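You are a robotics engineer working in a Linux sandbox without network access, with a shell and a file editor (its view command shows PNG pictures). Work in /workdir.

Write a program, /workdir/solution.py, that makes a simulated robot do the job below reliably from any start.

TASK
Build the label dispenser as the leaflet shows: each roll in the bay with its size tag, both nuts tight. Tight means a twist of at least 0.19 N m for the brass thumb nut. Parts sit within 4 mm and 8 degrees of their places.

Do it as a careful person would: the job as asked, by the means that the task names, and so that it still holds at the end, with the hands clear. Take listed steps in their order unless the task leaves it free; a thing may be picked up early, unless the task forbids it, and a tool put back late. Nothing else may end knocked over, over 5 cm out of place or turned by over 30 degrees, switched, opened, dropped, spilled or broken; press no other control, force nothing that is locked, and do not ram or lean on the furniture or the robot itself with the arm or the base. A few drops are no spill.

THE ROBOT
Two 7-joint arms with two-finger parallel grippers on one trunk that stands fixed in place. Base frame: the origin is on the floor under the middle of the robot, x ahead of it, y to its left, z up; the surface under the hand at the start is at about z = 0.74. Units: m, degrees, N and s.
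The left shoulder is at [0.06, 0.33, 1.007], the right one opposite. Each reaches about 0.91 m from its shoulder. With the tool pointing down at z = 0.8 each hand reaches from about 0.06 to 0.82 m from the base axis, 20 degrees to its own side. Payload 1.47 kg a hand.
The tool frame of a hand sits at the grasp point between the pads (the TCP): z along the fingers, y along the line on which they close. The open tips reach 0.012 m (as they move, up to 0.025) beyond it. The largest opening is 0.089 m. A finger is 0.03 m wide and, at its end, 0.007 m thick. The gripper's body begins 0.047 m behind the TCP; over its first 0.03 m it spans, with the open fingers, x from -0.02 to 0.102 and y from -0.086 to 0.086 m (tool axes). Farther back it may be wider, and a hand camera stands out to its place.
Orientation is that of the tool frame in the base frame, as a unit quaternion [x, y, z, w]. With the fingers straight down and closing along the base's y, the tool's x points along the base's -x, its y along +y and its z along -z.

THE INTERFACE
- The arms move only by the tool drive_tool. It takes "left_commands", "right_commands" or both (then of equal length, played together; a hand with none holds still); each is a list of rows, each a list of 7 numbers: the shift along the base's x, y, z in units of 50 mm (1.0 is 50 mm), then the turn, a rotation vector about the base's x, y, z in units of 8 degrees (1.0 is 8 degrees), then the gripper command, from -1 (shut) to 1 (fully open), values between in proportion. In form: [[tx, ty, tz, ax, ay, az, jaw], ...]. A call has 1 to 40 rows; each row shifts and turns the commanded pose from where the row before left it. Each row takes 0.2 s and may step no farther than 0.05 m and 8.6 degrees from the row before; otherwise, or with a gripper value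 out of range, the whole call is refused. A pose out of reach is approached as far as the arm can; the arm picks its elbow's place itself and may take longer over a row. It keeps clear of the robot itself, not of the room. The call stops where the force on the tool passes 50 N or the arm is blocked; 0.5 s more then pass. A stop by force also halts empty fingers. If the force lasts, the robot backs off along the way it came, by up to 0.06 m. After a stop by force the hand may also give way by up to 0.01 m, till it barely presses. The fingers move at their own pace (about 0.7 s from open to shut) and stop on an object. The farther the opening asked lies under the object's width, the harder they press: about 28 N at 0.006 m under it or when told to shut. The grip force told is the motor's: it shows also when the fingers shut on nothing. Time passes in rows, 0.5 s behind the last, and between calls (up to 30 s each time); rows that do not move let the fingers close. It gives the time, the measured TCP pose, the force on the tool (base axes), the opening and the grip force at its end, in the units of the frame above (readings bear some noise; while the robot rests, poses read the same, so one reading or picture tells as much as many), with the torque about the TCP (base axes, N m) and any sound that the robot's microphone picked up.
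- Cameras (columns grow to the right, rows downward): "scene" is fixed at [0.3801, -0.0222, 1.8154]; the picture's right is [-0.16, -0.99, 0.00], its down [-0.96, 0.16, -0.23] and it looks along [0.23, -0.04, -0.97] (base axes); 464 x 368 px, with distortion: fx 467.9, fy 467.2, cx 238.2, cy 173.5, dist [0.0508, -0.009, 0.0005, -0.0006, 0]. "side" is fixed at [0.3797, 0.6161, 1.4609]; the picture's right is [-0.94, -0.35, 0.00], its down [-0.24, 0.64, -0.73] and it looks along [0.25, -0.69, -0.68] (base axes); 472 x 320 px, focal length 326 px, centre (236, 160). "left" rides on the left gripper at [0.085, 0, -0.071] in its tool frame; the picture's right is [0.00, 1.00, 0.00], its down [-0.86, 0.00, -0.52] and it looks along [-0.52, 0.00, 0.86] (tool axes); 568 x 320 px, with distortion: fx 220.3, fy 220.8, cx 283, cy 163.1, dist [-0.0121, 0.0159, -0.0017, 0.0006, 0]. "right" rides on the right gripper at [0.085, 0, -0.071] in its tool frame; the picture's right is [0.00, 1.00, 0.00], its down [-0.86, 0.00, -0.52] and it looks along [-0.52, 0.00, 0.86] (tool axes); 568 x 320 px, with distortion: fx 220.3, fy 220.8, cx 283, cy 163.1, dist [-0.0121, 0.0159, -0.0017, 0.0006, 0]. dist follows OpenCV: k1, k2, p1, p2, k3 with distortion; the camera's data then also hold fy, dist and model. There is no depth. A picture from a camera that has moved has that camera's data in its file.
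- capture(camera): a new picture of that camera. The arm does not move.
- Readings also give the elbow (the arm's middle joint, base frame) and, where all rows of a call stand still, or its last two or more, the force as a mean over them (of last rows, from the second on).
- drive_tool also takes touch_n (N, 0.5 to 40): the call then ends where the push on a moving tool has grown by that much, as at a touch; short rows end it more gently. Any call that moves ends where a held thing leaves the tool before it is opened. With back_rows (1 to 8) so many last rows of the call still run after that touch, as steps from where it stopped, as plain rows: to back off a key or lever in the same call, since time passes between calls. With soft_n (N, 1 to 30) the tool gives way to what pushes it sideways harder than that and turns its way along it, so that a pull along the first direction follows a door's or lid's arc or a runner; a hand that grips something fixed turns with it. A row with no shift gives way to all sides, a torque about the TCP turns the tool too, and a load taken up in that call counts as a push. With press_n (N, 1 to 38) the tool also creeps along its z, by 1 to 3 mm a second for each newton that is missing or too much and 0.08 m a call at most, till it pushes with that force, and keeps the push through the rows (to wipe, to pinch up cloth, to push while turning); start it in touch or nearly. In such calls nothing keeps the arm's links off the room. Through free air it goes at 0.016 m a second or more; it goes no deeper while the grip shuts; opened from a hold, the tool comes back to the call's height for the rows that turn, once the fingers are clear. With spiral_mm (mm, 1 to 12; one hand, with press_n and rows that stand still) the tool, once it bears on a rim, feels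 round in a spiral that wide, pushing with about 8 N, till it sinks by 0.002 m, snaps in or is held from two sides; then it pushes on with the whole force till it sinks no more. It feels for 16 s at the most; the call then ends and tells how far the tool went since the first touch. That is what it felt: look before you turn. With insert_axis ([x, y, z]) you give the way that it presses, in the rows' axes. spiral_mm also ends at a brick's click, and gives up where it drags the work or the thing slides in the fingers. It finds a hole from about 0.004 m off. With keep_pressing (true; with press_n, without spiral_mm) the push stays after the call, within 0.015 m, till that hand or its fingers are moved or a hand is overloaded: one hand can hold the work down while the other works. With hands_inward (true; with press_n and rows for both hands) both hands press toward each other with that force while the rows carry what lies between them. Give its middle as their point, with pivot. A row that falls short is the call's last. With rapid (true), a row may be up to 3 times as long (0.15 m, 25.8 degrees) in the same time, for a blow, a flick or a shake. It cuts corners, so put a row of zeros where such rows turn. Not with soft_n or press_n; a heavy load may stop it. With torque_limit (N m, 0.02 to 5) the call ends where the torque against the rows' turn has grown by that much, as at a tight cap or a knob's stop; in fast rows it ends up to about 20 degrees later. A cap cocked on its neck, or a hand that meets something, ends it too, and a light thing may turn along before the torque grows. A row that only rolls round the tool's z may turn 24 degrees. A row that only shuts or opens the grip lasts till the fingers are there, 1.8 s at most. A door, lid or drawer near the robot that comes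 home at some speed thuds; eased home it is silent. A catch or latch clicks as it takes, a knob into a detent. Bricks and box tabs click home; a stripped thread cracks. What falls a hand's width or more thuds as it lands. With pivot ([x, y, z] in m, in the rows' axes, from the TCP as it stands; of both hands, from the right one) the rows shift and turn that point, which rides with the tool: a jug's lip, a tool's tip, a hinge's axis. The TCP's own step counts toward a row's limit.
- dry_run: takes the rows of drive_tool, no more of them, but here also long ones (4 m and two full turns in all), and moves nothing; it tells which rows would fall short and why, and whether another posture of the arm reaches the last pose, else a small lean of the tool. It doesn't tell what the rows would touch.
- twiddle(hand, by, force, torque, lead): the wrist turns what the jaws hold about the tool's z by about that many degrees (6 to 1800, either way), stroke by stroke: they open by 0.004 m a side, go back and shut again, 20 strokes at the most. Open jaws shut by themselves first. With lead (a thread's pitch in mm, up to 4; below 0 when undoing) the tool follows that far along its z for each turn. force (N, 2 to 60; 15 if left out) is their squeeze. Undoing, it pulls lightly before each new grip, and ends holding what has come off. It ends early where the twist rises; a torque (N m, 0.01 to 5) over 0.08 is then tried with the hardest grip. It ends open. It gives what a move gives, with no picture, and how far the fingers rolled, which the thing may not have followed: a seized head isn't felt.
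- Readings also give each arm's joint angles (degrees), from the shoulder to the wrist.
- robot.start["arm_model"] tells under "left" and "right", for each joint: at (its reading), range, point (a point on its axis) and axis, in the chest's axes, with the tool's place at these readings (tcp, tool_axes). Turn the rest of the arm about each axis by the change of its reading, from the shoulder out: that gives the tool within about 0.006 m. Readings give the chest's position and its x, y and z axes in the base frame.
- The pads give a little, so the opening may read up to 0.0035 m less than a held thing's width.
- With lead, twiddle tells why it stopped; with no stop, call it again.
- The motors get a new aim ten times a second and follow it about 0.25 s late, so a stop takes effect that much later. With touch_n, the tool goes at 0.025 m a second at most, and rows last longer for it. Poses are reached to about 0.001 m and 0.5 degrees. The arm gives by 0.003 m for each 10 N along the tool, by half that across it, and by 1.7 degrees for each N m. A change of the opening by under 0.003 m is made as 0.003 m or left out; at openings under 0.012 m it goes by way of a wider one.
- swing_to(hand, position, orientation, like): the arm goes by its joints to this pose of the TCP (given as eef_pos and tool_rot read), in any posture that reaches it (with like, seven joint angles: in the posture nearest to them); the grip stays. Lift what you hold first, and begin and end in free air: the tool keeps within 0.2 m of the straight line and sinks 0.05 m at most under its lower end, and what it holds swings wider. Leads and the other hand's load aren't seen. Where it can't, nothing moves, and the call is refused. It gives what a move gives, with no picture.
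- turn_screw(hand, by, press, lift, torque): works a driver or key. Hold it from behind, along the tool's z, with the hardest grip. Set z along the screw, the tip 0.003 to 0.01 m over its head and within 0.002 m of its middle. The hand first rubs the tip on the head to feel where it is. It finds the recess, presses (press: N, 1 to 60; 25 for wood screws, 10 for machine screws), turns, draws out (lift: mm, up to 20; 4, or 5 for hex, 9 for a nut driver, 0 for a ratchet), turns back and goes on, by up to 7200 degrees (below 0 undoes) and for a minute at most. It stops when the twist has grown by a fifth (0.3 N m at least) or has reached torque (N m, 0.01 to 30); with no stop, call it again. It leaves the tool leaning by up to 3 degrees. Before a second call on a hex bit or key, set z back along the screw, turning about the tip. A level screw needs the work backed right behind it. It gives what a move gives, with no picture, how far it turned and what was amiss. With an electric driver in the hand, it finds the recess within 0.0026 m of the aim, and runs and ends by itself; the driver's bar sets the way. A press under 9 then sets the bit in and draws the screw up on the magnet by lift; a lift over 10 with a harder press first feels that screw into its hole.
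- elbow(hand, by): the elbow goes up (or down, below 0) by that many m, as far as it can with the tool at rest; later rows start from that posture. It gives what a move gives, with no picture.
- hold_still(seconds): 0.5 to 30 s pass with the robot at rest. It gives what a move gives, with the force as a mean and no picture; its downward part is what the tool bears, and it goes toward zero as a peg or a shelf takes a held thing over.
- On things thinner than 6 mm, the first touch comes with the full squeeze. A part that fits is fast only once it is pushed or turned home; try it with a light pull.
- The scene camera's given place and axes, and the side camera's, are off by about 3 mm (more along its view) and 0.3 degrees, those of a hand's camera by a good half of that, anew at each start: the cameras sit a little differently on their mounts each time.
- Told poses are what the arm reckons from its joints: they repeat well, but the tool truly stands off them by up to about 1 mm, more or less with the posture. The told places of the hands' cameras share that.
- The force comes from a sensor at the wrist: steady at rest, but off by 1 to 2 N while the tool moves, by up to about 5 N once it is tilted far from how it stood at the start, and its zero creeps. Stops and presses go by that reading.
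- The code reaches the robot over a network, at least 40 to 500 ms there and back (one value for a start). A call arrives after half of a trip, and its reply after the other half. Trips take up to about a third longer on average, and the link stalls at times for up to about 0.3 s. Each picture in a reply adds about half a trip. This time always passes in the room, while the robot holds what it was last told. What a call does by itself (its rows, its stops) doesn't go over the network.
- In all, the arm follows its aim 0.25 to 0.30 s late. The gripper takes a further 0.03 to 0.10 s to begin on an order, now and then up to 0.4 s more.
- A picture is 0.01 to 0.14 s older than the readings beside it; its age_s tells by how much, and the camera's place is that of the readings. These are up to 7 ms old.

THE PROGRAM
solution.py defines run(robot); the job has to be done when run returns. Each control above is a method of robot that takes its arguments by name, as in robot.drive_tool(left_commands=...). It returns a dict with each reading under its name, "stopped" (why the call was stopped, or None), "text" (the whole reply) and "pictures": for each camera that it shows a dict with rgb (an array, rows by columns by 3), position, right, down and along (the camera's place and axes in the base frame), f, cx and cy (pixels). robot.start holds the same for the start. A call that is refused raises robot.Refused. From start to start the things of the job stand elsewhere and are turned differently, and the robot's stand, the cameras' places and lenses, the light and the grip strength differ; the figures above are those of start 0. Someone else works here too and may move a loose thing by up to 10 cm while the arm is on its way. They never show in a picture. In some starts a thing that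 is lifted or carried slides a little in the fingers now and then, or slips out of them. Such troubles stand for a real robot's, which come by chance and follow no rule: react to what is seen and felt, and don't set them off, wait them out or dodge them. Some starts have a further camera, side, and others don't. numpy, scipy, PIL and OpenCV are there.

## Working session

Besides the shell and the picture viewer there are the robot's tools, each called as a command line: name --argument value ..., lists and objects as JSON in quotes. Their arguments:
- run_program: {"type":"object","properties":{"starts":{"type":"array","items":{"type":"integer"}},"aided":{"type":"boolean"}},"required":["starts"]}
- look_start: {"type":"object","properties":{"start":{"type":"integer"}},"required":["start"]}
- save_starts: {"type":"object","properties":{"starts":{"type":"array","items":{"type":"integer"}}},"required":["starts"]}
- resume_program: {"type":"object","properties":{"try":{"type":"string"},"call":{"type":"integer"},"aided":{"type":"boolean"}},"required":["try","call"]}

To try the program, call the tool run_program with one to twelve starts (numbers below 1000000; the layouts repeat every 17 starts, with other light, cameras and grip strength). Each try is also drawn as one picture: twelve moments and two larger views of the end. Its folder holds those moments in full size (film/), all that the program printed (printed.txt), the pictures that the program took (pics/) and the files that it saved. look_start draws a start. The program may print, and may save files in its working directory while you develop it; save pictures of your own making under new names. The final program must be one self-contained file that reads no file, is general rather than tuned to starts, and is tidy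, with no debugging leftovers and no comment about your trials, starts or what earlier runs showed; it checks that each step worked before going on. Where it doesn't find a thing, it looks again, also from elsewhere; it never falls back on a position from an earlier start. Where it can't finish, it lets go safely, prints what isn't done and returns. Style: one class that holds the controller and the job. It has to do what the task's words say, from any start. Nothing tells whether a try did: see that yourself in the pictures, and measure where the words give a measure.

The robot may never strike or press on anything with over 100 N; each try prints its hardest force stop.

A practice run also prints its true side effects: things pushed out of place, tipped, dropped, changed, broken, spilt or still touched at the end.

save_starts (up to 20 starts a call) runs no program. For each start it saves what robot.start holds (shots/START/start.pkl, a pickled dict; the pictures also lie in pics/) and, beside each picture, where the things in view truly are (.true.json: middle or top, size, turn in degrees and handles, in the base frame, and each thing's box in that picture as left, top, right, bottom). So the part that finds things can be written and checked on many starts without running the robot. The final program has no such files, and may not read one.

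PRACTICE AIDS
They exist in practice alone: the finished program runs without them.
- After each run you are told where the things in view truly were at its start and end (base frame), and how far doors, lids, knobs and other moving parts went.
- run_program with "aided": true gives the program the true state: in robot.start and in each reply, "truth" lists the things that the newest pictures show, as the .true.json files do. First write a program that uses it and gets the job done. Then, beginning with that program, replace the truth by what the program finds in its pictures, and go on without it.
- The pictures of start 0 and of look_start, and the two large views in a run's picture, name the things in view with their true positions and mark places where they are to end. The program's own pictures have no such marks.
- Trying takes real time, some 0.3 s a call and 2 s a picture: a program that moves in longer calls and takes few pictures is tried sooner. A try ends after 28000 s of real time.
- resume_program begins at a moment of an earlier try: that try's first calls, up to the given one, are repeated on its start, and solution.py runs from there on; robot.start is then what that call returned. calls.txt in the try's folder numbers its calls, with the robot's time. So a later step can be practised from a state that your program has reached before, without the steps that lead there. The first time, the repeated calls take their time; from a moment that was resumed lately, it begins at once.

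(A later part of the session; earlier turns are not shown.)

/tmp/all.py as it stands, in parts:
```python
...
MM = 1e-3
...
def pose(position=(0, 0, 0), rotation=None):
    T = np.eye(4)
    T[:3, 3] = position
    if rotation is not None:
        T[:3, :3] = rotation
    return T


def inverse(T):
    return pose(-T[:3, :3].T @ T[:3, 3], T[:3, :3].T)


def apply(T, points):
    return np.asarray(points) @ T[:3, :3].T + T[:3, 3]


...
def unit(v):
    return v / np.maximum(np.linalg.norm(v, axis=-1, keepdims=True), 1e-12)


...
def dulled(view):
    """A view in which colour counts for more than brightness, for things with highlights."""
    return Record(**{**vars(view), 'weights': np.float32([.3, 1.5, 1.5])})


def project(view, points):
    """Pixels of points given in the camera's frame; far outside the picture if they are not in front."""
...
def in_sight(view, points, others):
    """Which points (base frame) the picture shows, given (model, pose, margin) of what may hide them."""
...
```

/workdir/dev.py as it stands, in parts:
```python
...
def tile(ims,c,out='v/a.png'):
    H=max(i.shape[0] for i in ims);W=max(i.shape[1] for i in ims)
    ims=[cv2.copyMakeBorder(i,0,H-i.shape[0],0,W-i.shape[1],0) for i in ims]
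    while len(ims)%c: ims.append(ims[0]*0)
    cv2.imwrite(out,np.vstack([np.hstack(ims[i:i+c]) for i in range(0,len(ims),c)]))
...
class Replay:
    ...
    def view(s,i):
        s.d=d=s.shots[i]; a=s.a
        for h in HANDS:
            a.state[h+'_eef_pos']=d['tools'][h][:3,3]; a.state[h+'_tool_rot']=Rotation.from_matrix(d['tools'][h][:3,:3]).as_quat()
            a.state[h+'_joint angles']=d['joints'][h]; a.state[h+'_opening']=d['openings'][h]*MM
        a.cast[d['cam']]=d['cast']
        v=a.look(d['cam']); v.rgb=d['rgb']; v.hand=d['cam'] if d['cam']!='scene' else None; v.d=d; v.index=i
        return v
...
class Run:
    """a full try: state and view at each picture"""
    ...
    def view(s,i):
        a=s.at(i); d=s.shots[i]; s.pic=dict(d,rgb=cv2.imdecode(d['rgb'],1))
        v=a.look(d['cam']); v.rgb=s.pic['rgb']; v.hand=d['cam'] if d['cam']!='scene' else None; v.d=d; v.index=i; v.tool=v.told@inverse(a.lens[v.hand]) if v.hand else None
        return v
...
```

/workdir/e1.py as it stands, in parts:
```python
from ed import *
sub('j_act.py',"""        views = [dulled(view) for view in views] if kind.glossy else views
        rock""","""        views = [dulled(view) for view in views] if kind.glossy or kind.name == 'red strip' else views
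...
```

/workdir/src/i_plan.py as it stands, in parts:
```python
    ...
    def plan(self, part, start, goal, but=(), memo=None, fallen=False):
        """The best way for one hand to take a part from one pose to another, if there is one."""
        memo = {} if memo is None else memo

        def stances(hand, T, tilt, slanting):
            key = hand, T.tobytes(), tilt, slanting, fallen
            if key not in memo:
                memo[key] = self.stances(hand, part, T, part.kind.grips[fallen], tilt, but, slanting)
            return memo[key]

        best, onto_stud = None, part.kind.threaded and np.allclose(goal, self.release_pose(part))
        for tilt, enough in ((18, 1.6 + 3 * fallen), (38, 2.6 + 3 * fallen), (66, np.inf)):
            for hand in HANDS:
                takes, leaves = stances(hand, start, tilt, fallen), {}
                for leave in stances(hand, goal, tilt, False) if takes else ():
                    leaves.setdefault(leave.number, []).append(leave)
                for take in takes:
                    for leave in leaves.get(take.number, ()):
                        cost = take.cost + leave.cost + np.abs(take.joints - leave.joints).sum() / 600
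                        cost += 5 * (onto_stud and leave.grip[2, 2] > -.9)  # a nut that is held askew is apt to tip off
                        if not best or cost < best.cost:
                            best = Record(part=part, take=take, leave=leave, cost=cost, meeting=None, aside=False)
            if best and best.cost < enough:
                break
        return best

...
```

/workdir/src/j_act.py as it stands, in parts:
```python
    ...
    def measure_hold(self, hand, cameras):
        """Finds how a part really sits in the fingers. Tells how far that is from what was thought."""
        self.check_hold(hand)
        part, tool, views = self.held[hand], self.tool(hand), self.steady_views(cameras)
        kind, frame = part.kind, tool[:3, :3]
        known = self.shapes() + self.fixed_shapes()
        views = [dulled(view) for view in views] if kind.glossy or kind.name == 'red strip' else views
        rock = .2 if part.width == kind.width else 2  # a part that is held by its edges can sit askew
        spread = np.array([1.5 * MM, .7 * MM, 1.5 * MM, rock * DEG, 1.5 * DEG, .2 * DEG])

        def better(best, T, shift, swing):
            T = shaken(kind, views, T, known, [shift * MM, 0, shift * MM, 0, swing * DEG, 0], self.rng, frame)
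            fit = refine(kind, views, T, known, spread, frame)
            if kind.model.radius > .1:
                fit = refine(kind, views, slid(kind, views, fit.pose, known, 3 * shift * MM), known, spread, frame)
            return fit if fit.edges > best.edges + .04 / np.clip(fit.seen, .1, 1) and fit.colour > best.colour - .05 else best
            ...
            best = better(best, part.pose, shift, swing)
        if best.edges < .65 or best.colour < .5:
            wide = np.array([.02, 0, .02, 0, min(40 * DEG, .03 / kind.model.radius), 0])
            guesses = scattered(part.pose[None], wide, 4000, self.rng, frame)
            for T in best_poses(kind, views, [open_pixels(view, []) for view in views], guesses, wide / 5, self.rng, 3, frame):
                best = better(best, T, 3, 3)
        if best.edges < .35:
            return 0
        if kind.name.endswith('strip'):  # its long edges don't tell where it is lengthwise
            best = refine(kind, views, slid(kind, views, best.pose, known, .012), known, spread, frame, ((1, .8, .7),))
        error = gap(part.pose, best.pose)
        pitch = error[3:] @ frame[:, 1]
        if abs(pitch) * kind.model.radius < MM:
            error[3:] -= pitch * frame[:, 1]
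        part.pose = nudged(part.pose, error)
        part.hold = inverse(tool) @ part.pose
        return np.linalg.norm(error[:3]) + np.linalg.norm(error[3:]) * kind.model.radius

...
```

View /workdir/runs/026_start172/film.png

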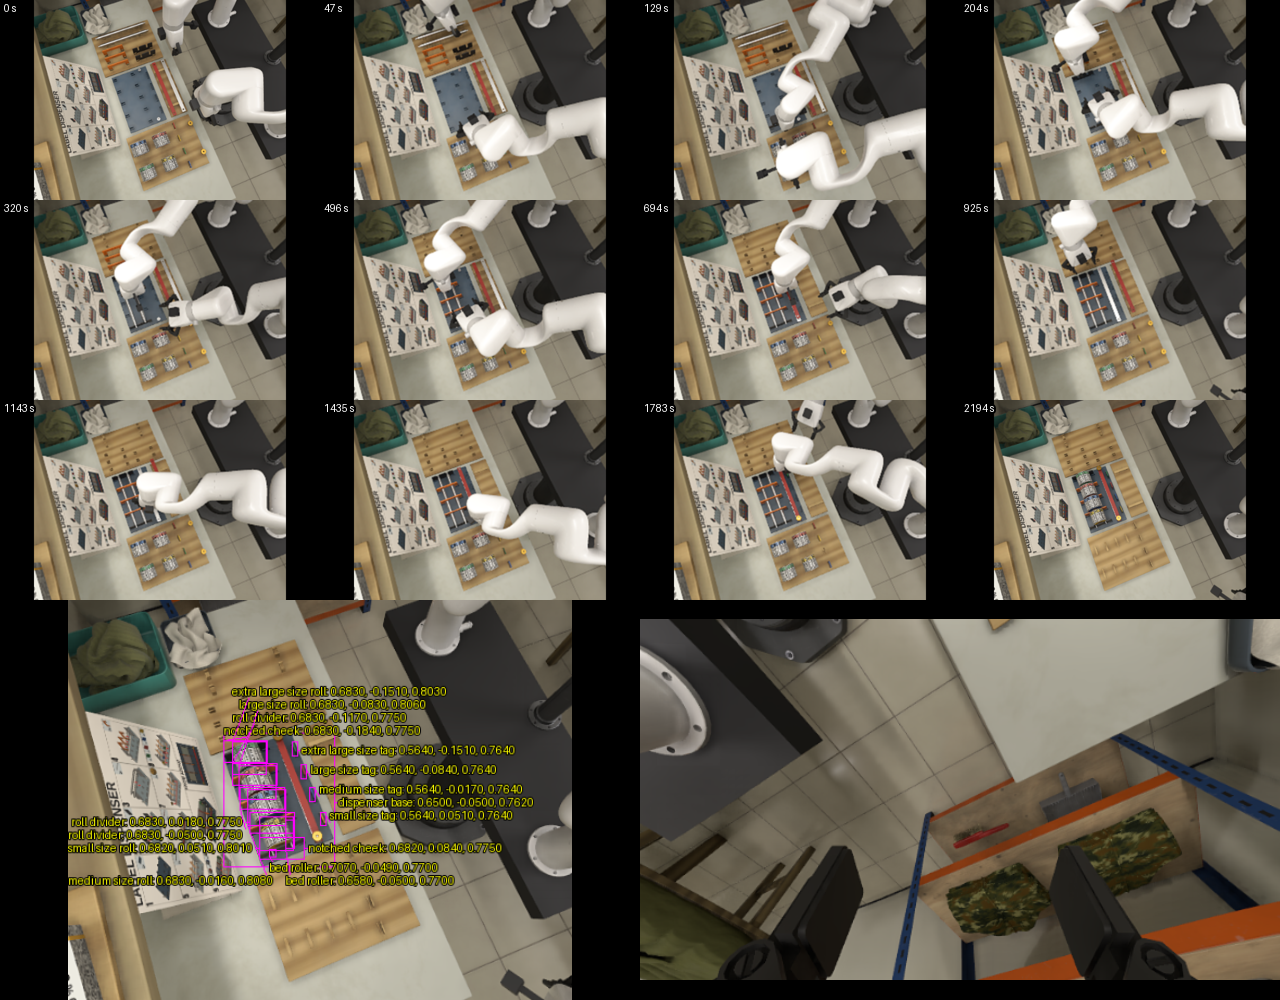

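```bash
cd /workdir && ls runs/026_start172/film; cat runs/026_start172/printed.txt | head -30; cat runs/026_start178/printed.txt | head -30; cat src/z_dev.py
```

```text
00_0s.png
01_47s.png
02_129s.png
03_204s.png
04_320s.png
05_496s.png
06_694s.png
07_925s.png
08_1143s.png
09_1435s.png
10_1783s.png
11_2194s.png
Setback: stopped in row 7 (right hand): the held thing left the tool; the commanded pose is now the measured one.
Setback: the red strip does not go into its seat.
Setback: the red strip does not go into its seat.
Setback: the red strip does not go into its seat.
The dispenser is built.
Setback: stopped (left hand): the held thing left the tool; the commanded pose is now the measured one.
Setback: there is no free way for the left hand.
Setback: the fingers touch something on the way to the nut.
The dispenser is built.


# ---- dev only
import pickle as _pk, time as _tm, traceback as _tb, copy as _cp
_RESUME=None; _shots=[]; _log=open('log.txt','w'); _calls=[0]; _A=[None]; _snaps=[]
np.set_printoptions(suppress=True,precision=1,linewidth=200)
def LOG(*a): print('c%-4d p%-3d t%4.0f cpu%4.0f'%(_calls[0],len(_shots),_A[0].state['time_s'] if _A[0] else 0,_tm.process_time()),*a,file=_log,flush=True)
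def _g(A,B):
    e=gap(A,B); return '%s mm %s deg'%(e[:3]*1000,e[3:]/DEG)
def _f(f): return 'e%.2f c%.2f s%.1f'%(f.edges,f.colour,f.seen)
class _Robot:
    def __init__(s,r): s.r=r; s.start=r.start; s.Refused=r.Refused
    def __getattr__(s,n):
        def f(**k):
            _calls[0]+=1
            try: x=getattr(s.r,n)(**k)
            except s.r.Refused as e: LOG('   REFUSED',n,e,k.get('position'),k.get('like'),'from',k.get('hand') and _A[0].joints(k['hand'])); raise
            if 'truth' in x: _last['truth']=x['truth']
            if x.get('stopped') and 'changed by as' not in x['stopped'] or n=='twiddle':
                h=k.get('hand') or ('left' if 'left_commands' in k else 'right')
                LOG('     stop',n,h,str(x['stopped'])[:70],'z%.1f'%(x[h+'_eef_pos'][2]*1000-740),'F',np.array(x[h+'_wrist_force']),'T',x[h+'_torque'],'w%.1f'%(x[h+'_opening']*1000))
                if n=='twiddle': LOG('        ',[l for l in x['text'].split('\n') if 'roll' in l or 'turn' in l][:2],x[h+'_joint angles'])
            return x
        return f
_mv=make_view
def make_view(picture,cast=(0,0)):
    v=_mv(picture,cast); v.picture=picture; return v
def _wrap(name,after=None,before=None):
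    old=getattr(Assembler,name)
    def f(self,*a,**k):
        b=before(self,*a,**k) if before else None
        r=old(self,*a,**k)
        if after: after(self,r,b,*a,**k)
        return r
    setattr(Assembler,name,f)
def _snap(self):
    return dict(base=self.base.pose,table=self.table,mount=dict(self.mount),drift=dict(self.drift),cast=dict(self.cast),lens=self.lens,jaw=dict(self.jaw),parts=[(p.pose,p.hold,p.done) for p in self.parts],held={h:p and [q is p for q in self.parts].index(True) for h,p in self.held.items()},call=_calls[0],misreadings={h:v[-15:] for h,v in self.misreadings.items()})
def _look(self,v,b,camera):
    v.index=len(_shots); pic=dict(v.picture); del v.picture; pic['rgb']=cv2.imencode('.png',np.asarray(pic['rgb'],np.uint8))[1]
    _shots.append(dict(pic,truth=_last.get('truth'),cam=camera,cast=self.cast[camera],snap=_snap(self),tools={h:self.tool(h) for h in HANDS},joints={h:self.joints(h) for h in HANDS},openings={h:self.opening(h) for h in HANDS}))
_wrap('look',_look)
_wrap('calibrate',lambda s,r,b,*a: LOG('base',s.base.pose[:3,3]*1000,'%.2f'%(gap(np.eye(4),s.base.pose)[5]/DEG),[(s.drift[h]*1000,_g(np.eye(4),s.mount[h])) for h in HANDS]))
_wrap('search',lambda s,r,b,p,v,*a,**k: (not r or len(a)) and LOG('  search',p.kind.name,len(v),r and _f(r),r and r.pose[:3,3]*1000,r and r.pose[2,:3]*10))
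_wrap('follow_base',lambda s,r,b: LOG('  base',_g(b,s.base.pose),_f(_last['fit'])),lambda s: s.base.pose)
_wrap('survey',lambda s,r,b: LOG('survey done',len(s.lying())))
def _place(s,p):
    LOG('=====',[q is p for q in s.parts].index(True),p.kind.name); _snaps.append(dict(_snap(s),wood=s.wood.copy(),bare=s.bare.copy()))
_wrap('place',None,_place)
_wrap('fit_closely',lambda s,r,b,p,v: LOG('  locate',p.kind.name,_f(r),r.pose[:3,3]*1000,'axis',r.pose[:3,2]*10,'moved %.1f'%(outline_gap(p.kind,r.pose,p.pose)*1000)))
def _show(m):
    if not m: return 'NONE'
    t,l=m.take,m.leave
    s='%s %s %.1f w%d o%d back%d tilt %d/%d at %s'%(m.part.kind.name,t.hand,m.cost,t.width,t.opening,t.back*1000,angle((t.pose@t.grip)[:3,2],-Z),angle((l.pose@l.grip)[:3,2],-Z),((t.grip[:3,3]+t.grip[:3,2]*fingertip(t.width)*MM)*1000).round())
    if m.meeting: s+=' PASS w%d at %s %s'%(l.width,((l.grip[:3,3]+l.grip[:3,2]*fingertip(l.width)*MM)*1000).round(),(m.meeting[0][:3,3]*1000).round())
    if m.aside: s+=' ASIDE %s'%(l.pose[:3,3]*1000).round()
    return s
_wrap('next_move',lambda s,m,b,p: LOG('  plan',_show(m)))
_wrap('plan_drag',lambda s,r,b,p: LOG('  drag',r[0],r[1][:3,3]*1000,r[2]*1000,r[3]*1000))
_wrap('pass_over',lambda s,r,b,m: LOG('  passed'))
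_last={}; _fits=[]
_j=judge
def judge(*a):
    _last['fit']=_j(*a); _fits[:]=_fits[-20:]+[_last['fit']]; return _last['fit']
_wrap('sight',lambda s,r,b,p,t,v: LOG('  sight',_f(_last['fit']),_g(b,t.pose)),lambda s,p,t,v: t.pose)
_wrap('clasp',lambda s,r,b,p,t: LOG('  clasped w%.1f'%s.opening(t.hand),'off %.1f'%((inverse(t.pose@t.grip)@s.tool(t.hand))[2,3]*1000)))
_wrap('watch',lambda s,r,b,h: len(r)<2 and LOG('  NO WATCHER'))
_wrap('measure_hold',lambda s,r,b,h,c: LOG('  hold %.1f'%(r*1000),_f(max(_fits[-14:],key=lambda f:-np.linalg.norm(gap(f.pose,s.held[h].pose)*[1,1,1,.02,.02,.02]))),_g(b,s.held[h].pose)),lambda s,h,c: s.held[h].pose)
_wrap('feel',lambda s,r,b,h,*a: r>.001 and LOG('   short %.1f'%(r*1000),'F',np.array(s.state[h+'_wrist_force'])))
_wrap('feel_round',lambda s,r,b,h,T: LOG('   ROUND short %.1f'%(r*1000),_g(T,s.tool(h)),'t%.0f'%(s.state['time_s']-b),[l for l in s.state['text'].split('\n') if 'spiral' in l or 'sank' in l or 'touch' in l][:1]),lambda s,h,T: s.state['time_s'])
_wrap('sits',lambda s,r,b,p,v,T: LOG('  sits',r,_f(_last['fit']),_g(nearest_twin(p.kind,T,p.pose),p.pose)))
_wrap('recover',None,lambda s: LOG('  SETBACK',_tb.format_exc().strip().split('\n')[-1],'|',_f(_last['fit']) if _last else ''))
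_DROP=[lambda part: False]; _rng=np.random.default_rng()
_swing=Assembler.swing
def swing(self,hand,target,joints):
    p=self.held[hand]
    if p and _DROP[0](p):
        j0=self.joints(hand); f=_rng.uniform(.1,.85); j=[j0+(joints-j0)*k for k in (f,min(f+.25,1))]; T=forward(self.arms[hand],np.array(j))[0]
        _swing(self,hand,T[0],j[0]); self.drive(hand,T[1],opening=min(p.width+16,89),wait=0,step=.03); self.drive(hand,wait=3)
        LOG('  INJECTED DROP',p.kind.name,'f%.2f'%f,p.pose[:3,3]*1000); raise Setback('injected drop')
    return _swing(self,hand,target,joints)
Assembler.swing=swing
def run(robot):
    r=_Robot(robot); t0=_tm.time()
    if _RESUME:
        import base64,zlib
        r.start,n=_pk.loads(zlib.decompress(base64.b64decode(_RESUME)))
    a=_A[0]=Assembler(r)
    if _RESUME:
        a.base.pose,a.table,a.mount,a.drift,a.cast,a.jaw,a.wood,a.bare=(n[k] for k in 'base table mount drift cast jaw wood bare'.split())
        if a.wood.shape[0]>225: a.wood,a.bare=(np.ascontiguousarray(w[25:250,20:395]) for w in (a.wood,a.bare))
        a.misreadings=n.get('misreadings',a.misreadings)
        for p,x in zip(a.parts,n['parts']): p.pose,p.hold,p.done=x; p.seen=p.pose; p.width=p.kind.width
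        a.held={h:None if k is None else a.parts[k] for h,k in n['held'].items()}
        a.map_table([]); a.survey=lambda: None; _calls[0]=n['call']
        a.note(r.hold_still(seconds=.5))
    try:
        try: _dev(a)
        except Exception: LOG(_tb.format_exc()); print('CRASH')
    finally:
        LOG('end wall %.0f'%(_tm.time()-t0))
        _pk.dump({k:v for k,v in r.start.items()},open('start.pkl','wb')); _pk.dump(_shots,open('shots.pkl','wb')); _pk.dump(_snaps+[dict(_snap(a),wood=a.wood,bare=a.bare)],open('snaps.pkl','wb'))
def _dev(a): a.work()
```

```bash
cd /workdir && cat dev.py
```

```text
import pickle,glob,sys
open('/tmp/all.py','w').write(''.join(open(_f).read() for _f in sorted(glob.glob('/workdir/src/[a-y]_*.py')))); exec(compile(open('/tmp/all.py').read(),'/tmp/all.py','exec'))
np.set_printoptions(suppress=True,precision=2,linewidth=200)
def load(run):
    V=[]
    for d in pickle.load(open(run+'/shots.pkl','rb')):
        v=make_view(d,d.get('cast',(0,0))); v.rgb=d['rgb']; v.d=d; v.name=d.get('name',''); v.hand=d['cam'] if d['cam'] in('left','right') else None; V.append(v)
    return V
def draw(v,items,s=3,crop=None,others=(),flip=True,gain=1.,col=None):
    im=np.clip(v.rgb*gain,0,255).astype(np.uint8)[:,:,::-1]
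    im=cv2.resize(np.ascontiguousarray(im),None,fx=s,fy=s,interpolation=cv2.INTER_CUBIC); allp=[]
    for k,(m,T) in enumerate(items):
        p,t=visible_edges(v,m,T,others)
        if not len(p): continue
        uv=project(v,apply(inverse(v.pose)@T,p)); allp.append(uv)
        for u in (uv+.5)*s-.5: cv2.circle(im,(int(u[0]*16),int(u[1]*16)),14,col or [(0,255,0),(255,0,255),(0,255,255),(255,255,0)][k%4],-1,cv2.LINE_AA,4)
    if crop is not None:
        if isinstance(crop,tuple) and len(crop)==3:
            c=project(v,apply(inverse(v.pose),crop[0])); w,h=crop[1:]
            x0=int(np.clip(c[0]-w/2,0,v.size[0]-w)); y0=int(np.clip(c[1]-h/2,0,v.size[1]-h)); crop=(x0,y0,x0+w,y0+h)
        im=im[int(crop[1]*s):int(crop[3]*s),int(crop[0]*s):int(crop[2]*s)]
    return np.ascontiguousarray(im[::-1,::-1]) if flip and v.hand else im
def tile(ims,c,out='v/a.png'):
    H=max(i.shape[0] for i in ims);W=max(i.shape[1] for i in ims)
    ims=[cv2.copyMakeBorder(i,0,H-i.shape[0],0,W-i.shape[1],0) for i in ims]
    while len(ims)%c: ims.append(ims[0]*0)
    cv2.imwrite(out,np.vstack([np.hstack(ims[i:i+c]) for i in range(0,len(ims),c)]))
def rect(v,o,a,b,ra,rb,s=6,gain=1.,g=10):
    """plane rectification: o origin (m), axes a (right), b (up), ranges in mm, s px/mm, with grid ticks"""
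    A,B=np.meshgrid(np.arange(ra[0],ra[1],1/s),np.arange(rb[1],rb[0],-1/s))
    P=np.array(o)+(A[...,None]*a+B[...,None]*b)*MM
    uv=project(v,apply(inverse(v.pose),P)).astype(np.float32)
    im=np.clip(cv2.remap(v.rgb,uv,None,cv2.INTER_CUBIC)*gain,0,255).astype(np.uint8)[:,:,::-1].copy()
    for i in range(-(-ra[0]//g)*g,ra[1],g):
        cv2.putText(im,str(i),(int((i-ra[0])*s),10),0,.35,(0,255,0))
        for j in range(-(-rb[0]//g)*g,rb[1],g):
            cv2.drawMarker(im,(int((i-ra[0])*s),int((rb[1]-j)*s)),(0,255,0),0,5)
    for j in range(-(-rb[0]//g)*g,rb[1],g): cv2.putText(im,str(j),(0,int((rb[1]-j)*s)),0,.35,(0,255,0))
    return im
import time
class Replay:
    """feeds saved shots to an Assembler"""
    def __init__(s,run,start=None):
        s.shots=pickle.load(open(run+'/shots.pkl','rb'))
        try: s.start=pickle.load(open(run+'/start.pkl','rb'))
        except FileNotFoundError: s.start=pickle.load(open('shots/%s/start.pkl'%run.split('start')[-1],'rb'))
        s.a=Assembler(s)
    def capture(s,camera): return {'pictures':{camera:s.d}}
    def view(s,i):
        s.d=d=s.shots[i]; a=s.a
        for h in HANDS:
            a.state[h+'_eef_pos']=d['tools'][h][:3,3]; a.state[h+'_tool_rot']=Rotation.from_matrix(d['tools'][h][:3,:3]).as_quat()
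            a.state[h+'_joint angles']=d['joints'][h]; a.state[h+'_opening']=d['openings'][h]*MM
        a.cast[d['cam']]=d['cast']
        v=a.look(d['cam']); v.rgb=d['rgb']; v.hand=d['cam'] if d['cam']!='scene' else None; v.d=d; v.index=i
        return v
LAY={0:(.65,-.1),1:(.6,-.15),2:(.65,-.05),3:(.5,-.05),4:(.6,0),5:(.5,0),6:(.55,0),7:(.6,0),8:(.55,-.1),9:(.65,-.1),10:(.5,0),11:(.6,0),12:(.65,0),13:(.5,0),14:(.55,0),15:(.5,-.1),16:(.6,0)}
def true_base(s): return pose([*LAY[s%17],.74])
import json
NAME={'notched cheek':'cheek','roll divider':'divider','bed roller':'roller','peel bar':'silver strip','brake bar':'red strip','brass thumb nut':'nut'}
for _a,_b in(('small','S'),('medium','M'),('large','L'),('extra large','XL')): NAME[_a+' size roll']=_b+' roll'; NAME[_a+' size tag']=_b+' tag'
def truth(s):
    out=[]
    for f in glob.glob('shots/%d/pics/*.true.json'%(s%17))+glob.glob('shots/%d/pics/*.true.json'%(s%17+17)):
        d=json.load(open(f)); d=d if isinstance(d,list) else d.get('things',d)
        for t in d:
            if t['name'] in NAME and not any(o['name']==t['name'] and np.linalg.norm(np.subtract(o['centre'],t['centre']))<.005 for o in out): out.append(t)
    return out
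def survey_views(run):
    R=Replay(run); st=pickle.load(open(run+'/state.pkl','rb')); a=R.a
    a.mount.update(st['mount']); a.base.pose=st['base']; a.table=st['base'][2,3]
    return a,[R.view(i) for i in range(len(R.shots))]
def tpose(t):
    n=NAME[t['name']]; y=t['yaw']
    R=turn(Z,y+90) if n in('cheek','divider') else turn(Z,y+90)@turn(X,90) if 'roll ' in n+' ' else turn(Z,y+90)@turn(X,90) if n=='roller' else turn(Z,y)
    return n,pose(t['centre'],R)
class Run:
    """a full try: state and view at each picture"""
    def __init__(s,run):
        if not run.startswith('runs'): run=glob.glob('runs/%s*'%run)[0]
        s.shots=pickle.load(open(run+'/shots.pkl','rb')); s.start=pickle.load(open(run+'/start.pkl','rb')); s.snaps=pickle.load(open(run+'/snaps.pkl','rb'))
        s.n=int(run.split('start')[-1]); s.a=Assembler(s); s.final=s.snaps[-1]
    def capture(s,camera): return {'pictures':{camera:s.pic}}
    def at(s,i):
        d=s.shots[i]; a=s.a; n=d['snap']
        for h in HANDS:
            a.state[h+'_eef_pos']=d['tools'][h][:3,3]; a.state[h+'_tool_rot']=Rotation.from_matrix(d['tools'][h][:3,:3]).as_quat()
            a.state[h+'_joint angles']=d['joints'][h]; a.state[h+'_opening']=d['openings'][h]*MM
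        m=n if n["base"] is not None and (i>6 or n["call"]>100) else s.final
        a.base.pose=m['base']; a.table=m['table']; a.mount=dict(m['mount']); a.drift.update(m.get('drift',{})); a.cast=dict(s.final['cast']); a.jaw=dict(n['jaw'])
        for h in HANDS: a.misreadings[h]=[-a.drift[h]]
        for p,x in zip(a.parts,n['parts']): p.pose,p.hold,p.done=x; p.seen=p.pose; p.width=p.kind.width
        a.held={h:None if k is None else a.parts[k] for h,k in n['held'].items()}
        return a
    def view(s,i):
        a=s.at(i); d=s.shots[i]; s.pic=dict(d,rgb=cv2.imdecode(d['rgb'],1))
        v=a.look(d['cam']); v.rgb=s.pic['rgb']; v.hand=d['cam'] if d['cam']!='scene' else None; v.d=d; v.index=i; v.tool=v.told@inverse(a.lens[v.hand]) if v.hand else None
        return v
def G(A,B):
    e=gap(A,B); return '%s mm %s deg'%(e[:3]*1000,e[3:]/DEG)
def F(f): return 'e%.2f c%.2f s%.1f'%(f.edges,f.colour,f.seen)
```

```bash
cd /workdir && export OMP_NUM_THREADS=1 OPENBLAS_NUM_THREADS=1 && cat > t70.py <<'E'
from dev import *
def mosaic(run,ra=(-200,200),rb=(-190,190),s=1.5):
    R=Run(run); B=R.final['base']; o=apply(B,[.243,.013,.133]); a=-B[:3,1]; b=B[:3,:3]@unit(np.array([1.,0,1]))
    A,Bv=np.meshgrid(np.arange(ra[0],ra[1],1/s),np.arange(rb[1],rb[0],-1/s)); P=o+(A[...,None]*a+Bv[...,None]*b)*MM
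    n=np.cross(a,b); best=np.zeros(A.shape); out=np.zeros(A.shape+(3,),np.uint8)
    for i,d in enumerate(R.shots):
        if d['cam']=='scene': continue
        eye=np.array(d['position']); al=np.array(d['along'])
        if al@unit(o-eye)<.35: continue
        v=R.view(i); L=apply(inverse(v.pose),P); uv=project(v,L).astype(np.float32)
        ok=(L[...,2]>.03)&(uv[...,0]>2)&(uv[...,0]<565)&(uv[...,1]>2)&(uv[...,1]<317)&(np.abs(L[...,:2])<L[...,2:]*1.5).all(-1)
        sub=P[::6,::6].reshape(-1,3); vis=in_sight(v,sub,[]).reshape(P[::6,::6].shape[:2]).astype(np.uint8)
        vis=cv2.resize(cv2.erode(vis,np.ones((5,5))),A.shape[::-1],interpolation=0)>0
        r=eye-P; dist=np.linalg.norm(r,axis=-1); q=np.abs(r@n)/dist**3*dist**2/np.maximum(L[...,2],.03)**2*ok*vis
        im=cv2.remap(v.rgb,uv,None,cv2.INTER_CUBIC); m=q>best*1.3; out[m]=im[m][:,::-1]; best[m]=q[m]
    return out
ims=[]
for r in sys.argv[1:]:
    im=mosaic(r); cv2.putText(im,r,(5,20),0,.6,(0,255,0),2); ims.append(im)
tile(ims,3)
E
time python t70.py 026_start172 026_start174 026_start176 026_start177 026_start178 026_start179
```

```text
real	1m7.873s
user	1m8.134s
sys	0m0.880s
```

View /workdir/v/a.png

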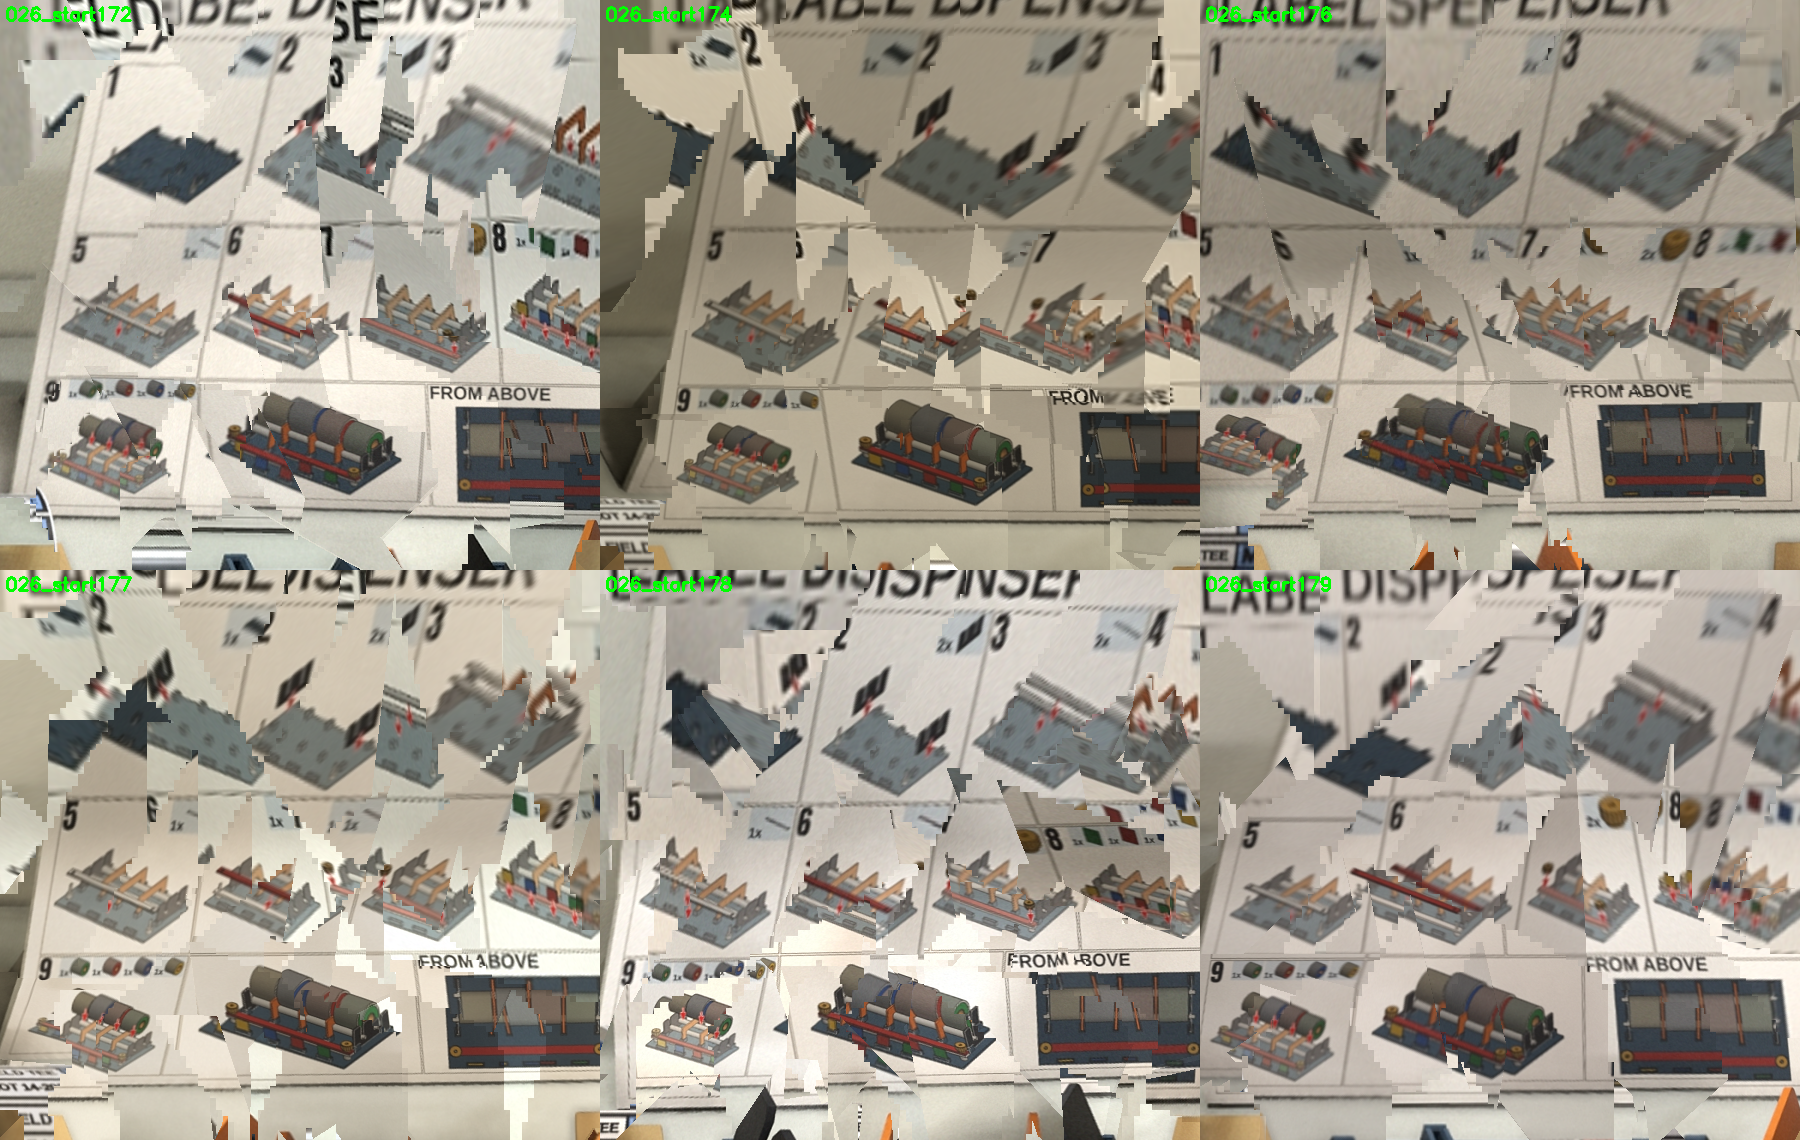

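```bash
cd /workdir && export OMP_NUM_THREADS=1 OPENBLAS_NUM_THREADS=1 && sed -i 's/def mosaic(run,ra=(-200,200),rb=(-190,190),s=1.5)/def mosaic(run,ra=(-130,200),rb=(-170,-40),s=1.8)/' t70.py && python t70.py 026_start180 026_start181 026_start182 026_start183 026_start184 026_start185; cat t68.py t69.py; sed -n 225,262p src/e_search.py
```

```text
from dev import *
import re
def holds(run,k):
    kk=None; out=[]
    for l in open(glob.glob('runs/%s*/log.txt'%run)[0]):
        if '=====' in l: kk=int(l.split('=====')[1].split()[0])
        if kk==k and '  hold ' in l: out.append(int(re.search(r' p(\d+)',l).group(1)))
    return out
def trial(R,i,k,w,hold=None):
    vs=[R.view(j) for j in (i-2,i-1)]; a=R.at(i-2); p=a.parts[k]; hand=[h for h in HANDS if a.held[h]][0]
    if hold is not None: p.pose=p.pose@inverse(p.hold)@hold; p.hold=hold
    parts=[(q.kind.model,q.pose,1.5*MM) for q in a.parts if q.pose is not None]
    for v in vs: anchor(v,a.base,parts); v.weights=np.float32(w)
    a.steady_views=lambda c: vs; a.check_hold=lambda h: None; T=p.pose.copy(); a.measure_hold(hand,HANDS)
    return gap(T,p.pose)[:3]*1000
if __name__=='__main__':
  W=([1,1,1],[.3,1.5,1.5],[.15,1.5,.5])
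  R=Run('026_start172'); H=holds('026_start172',8); h0=R.at(H[0]-2).parts[8].hold
  for w in W: print(w,'from the first hold',np.array([trial(R,i,8,w,h0)[1] for i in H[:6]]),'as run',np.array([trial(R,i,8,w)[1] for i in H[:6]]))
  for k in (8,7):
    res=[]
    for d in sorted(glob.glob('runs/02[56]*')):
        R=Run(d); i=holds(d[5:],k)[0]; res.append([trial(R,i,k,w)[1] for w in W[:3 if k==8 else 1]])
    print(k); print(np.array(res).T.round(1))
from t68 import *
w=[1,1,1]
R=Run('026_start172'); H=holds('026_start172',8)
print('as run',np.array([trial(R,i,8,w)[1] for i in H[:12]]))
for k in (8,7):
    res=[]
    for d in sorted(glob.glob('runs/02[56]*')):
        R=Run(d); i=holds(d[5:],k)[0]; h=R.at(i-2).parts[k].hold
        res.append([trial(R,i,k,w,h@pose(s*MM*X))[1] for s in (0,5,-5)])
    print(k); print(np.array(res).T.round(1))
    poses = T[None]
    for scale, count, keep in ((1, 400, 8), (.4, 40, 4), (.15, 40, 1)):
        poses = scattered(poses, np.multiply(spread, scale), count, rng, frame)
        poses = poses[np.argsort(-edge_score(terms, poses), kind='stable')[:keep]]
    return poses[0]


def slid(kind, views, T, known, reach):
    """A long part slid along itself, by reach at most, to where its ends and holes show."""
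    terms = []
    for view, points, tangents in edge_terms(kind, views, T, known):
        across = np.abs(tangents @ kind.length) < .6
        terms.append((view, points[across], tangents[across]))
    shifts = np.linspace(-reach, reach, 2 * int(reach / MM) + 1)
    poses = np.array([T @ pose(shift * kind.length) for shift in shifts])
    return poses[((edge_score(terms, poses) + 1) * (1 - .2 * np.abs(shifts) / reach)).argmax()]


def refine(kind, views, T, known, spread, frame=np.eye(3), reaches=((3, 2.5, 2, 1.5), (1.2, 1, .8, .7))):
    """Fits a pose to the pictures' edges and judges it."""
    for stage in reaches:
        terms = edge_terms(kind, views, T, known, 400)
        backs = [inverse(view.pose) for view, _, _ in terms]

        def moved(x, start=T):
            return nudged(start, np.r_[frame @ x[:3], frame @ x[3:]])

        T = moved(align(terms, lambda x: backs @ moved(x) if terms else [], spread, stage)[0])
    return judge(kind, views, T, known)


def anchor(view, base, known):
    """Takes the arm's small error of place out of a view, by where the base shows in it."""
    points, tangents = visible_edges(view, base.kind.model, base.pose, known, 2)
    if len(points) > 60:
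        x = align([(view, points, tangents)], lambda x: [inverse(nudged(view.pose, x)) @ base.pose],
                  [.6 * MM] * 3 + [.08 * DEG] * 3, (2, 1.5, 1.2, 1, .8))[0]
        view.pose = nudged(view.pose, x)
```

View /workdir/v/a.png

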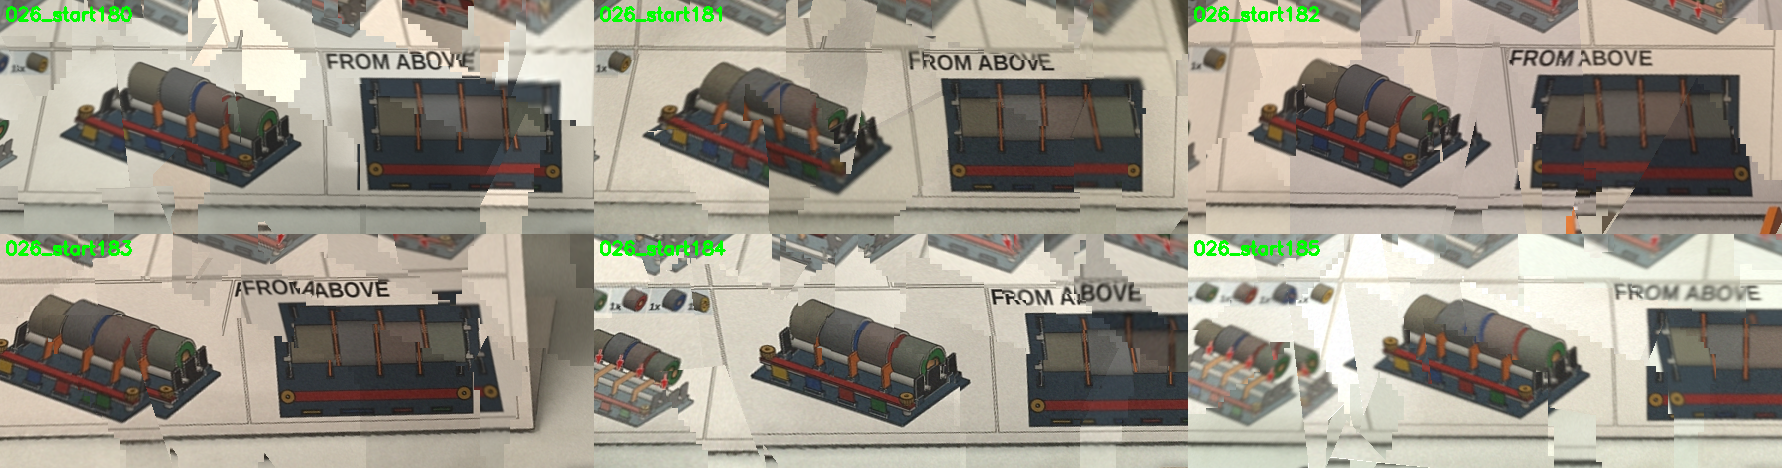

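```bash
cd /workdir && export OMP_NUM_THREADS=1 OPENBLAS_NUM_THREADS=1 && cat ed.py t59.py && python - <<'E'
from ed import *
sub('j_act.py',"""        views = [dulled(view) for view in views] if kind.glossy or kind.name == 'red strip' else views
""","""        red = kind.name == 'red strip'  # by brightness alone, its ends are easily taken for the base's edge below them
        views = [dulled(view) for view in views] if kind.glossy or red else views
""")
sub('j_act.py',"""        if kind.name.endswith('strip'):  # its long edges don't tell where it is lengthwise
""","""        if red:
""")
sub('i_plan.py',"""                        if not best or cost < best.cost:
                            best = Record(part=part, take=take, leave=leave, cost=cost, meeting=None, aside=False)
""","""                        cost += .7 * (not part.kind.round and np.sum(take.pose[:3, :3] * leave.pose[:3, :3]) < -.4)  # a half turn
                        if not best or cost < best.cost:
                            best = Record(part=part, take=take, leave=leave, cost=cost, meeting=None, aside=False)
""")
E
grep -n "plan cheek\|plan divider\|plan silver\|plan red s\|tag " runs/026_start172/log.txt | grep plan | head -20
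```

```text
def sub(f,a,b):
    f='/workdir/src/'+f if '/' not in f else f
    s=open(f).read(); assert s.count(a)==1,(f,a,s.count(a)); open(f,'w').write(s.replace(a,b))
def between(f,a,b,new):
    f='/workdir/src/'+f
    s=open(f).read(); i=s.index(a); j=s.index(b,i) if b else len(s); open(f,'w').write(s[:i]+new+s[j:])
from dev import *
def show(m):
    if not m: return 'NONE'
    t,l=m.take,m.leave
    s='%s %s %.1f w%d o%d back%d tilt %d/%d at %s'%(m.part.kind.name,t.hand,m.cost,t.width,t.opening,t.back*1000,angle((t.pose@t.grip)[:3,2],-Z),angle((l.pose@l.grip)[:3,2],-Z),((t.grip[:3,3]+t.grip[:3,2]*fingertip(t.width)*MM)*1000).round())
    if m.meeting: s+=' PASS'
    if m.aside: s+=' ASIDE %s %s total %.1f'%((l.pose[:3,3]*1000).round(),l.pose[:3,2].round(1),m.total)
    return s
def setup(run,i,k):
    R=Run(run); vs=[R.view(j) for j in (i-2,i-1)]
    a=R.at(i); p=a.parts[k]; n=[s for s in R.snaps if s['call']<=R.shots[i]['snap']['call']][-1]
    a.wood,a.bare=n['wood'].copy(),n['bare'].copy(); a.map_table(vs); return a,p
if __name__=='__main__':
  for run,i,k in (('024_start141',281,8),('024_start142',290,13)):
    a,p=setup(run,i,k); t=time.time()
    print(run,p.pose[:3,3],show(a.next_move(p)),'%.0f s'%(time.time()-t))
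    for _ in range(2):
        t=time.time(); h,T,s,sp=a.plan_drag(p); print('  drag',h,s*1000,sp*1000,'%.0f s'%(time.time()-t))
    p.pose=shifted(p.pose,s); print('  then',show(a.next_move(p)))
5:c46   p19  t 104 cpu  80   plan cheek right 1.1 w4 o16 back0 tilt 15/15 at [ 3.  0. -2.]
14:c80   p26  t 161 cpu  83   plan cheek right 0.3 w4 o16 back0 tilt 0/0 at [ 0.  0. -2.]
39:c192  p49  t 337 cpu  91   plan divider right 0.8 w4 o16 back0 tilt 15/14 at [-3.  0.  7.]
47:c227  p56  t 387 cpu  93   plan divider right 0.4 w4 o16 back0 tilt 0/0 at [0. 0. 7.]
55:c244  p59  t 417 cpu  95   plan divider right 0.4 w4 o16 back0 tilt 0/0 at [0. 0. 7.]
63:c275  p66  t 464 cpu  97   plan divider right 0.3 w4 o16 back0 tilt 0/0 at [0. 0. 7.]
71:c309  p73  t 516 cpu 100   plan silver strip right 2.2 w18 o30 back0 tilt 0/0 at [ 0.  0. -7.]
79:c345  p80  t 573 cpu 103   plan red strip right 0.4 w18 o30 back0 tilt 0/0 at [0. 0. 5.]
105:c434  p99  t 744 cpu 114   plan red strip right 0.4 w18 o30 back0 tilt 0/0 at [0. 0. 5.]
131:c535  p122 t 952 cpu 126   plan red strip right 0.4 w18 o30 back0 tilt 0/0 at [0. 0. 5.]
157:c637  p145 t1161 cpu 138   plan red strip right 0.4 w18 o30 back0 tilt 1/0 at [0. 0. 5.]
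201:c804  p172 t1731 cpu 156   plan XL tag left 0.7 w3 o15 back0 tilt 0/0 at [0. 0. 0.]
209:c841  p179 t1792 cpu 158   plan L tag left 0.5 w3 o15 back0 tilt 0/0 at [0. 0. 0.]
217:c872  p186 t1836 cpu 159   plan M tag left 0.5 w3 o15 back0 tilt 0/0 at [0. 0. 0.]
225:c908  p195 t1890 cpu 162   plan S tag left 0.5 w3 o15 back0 tilt 6/0 at [0. 0. 0.]
```

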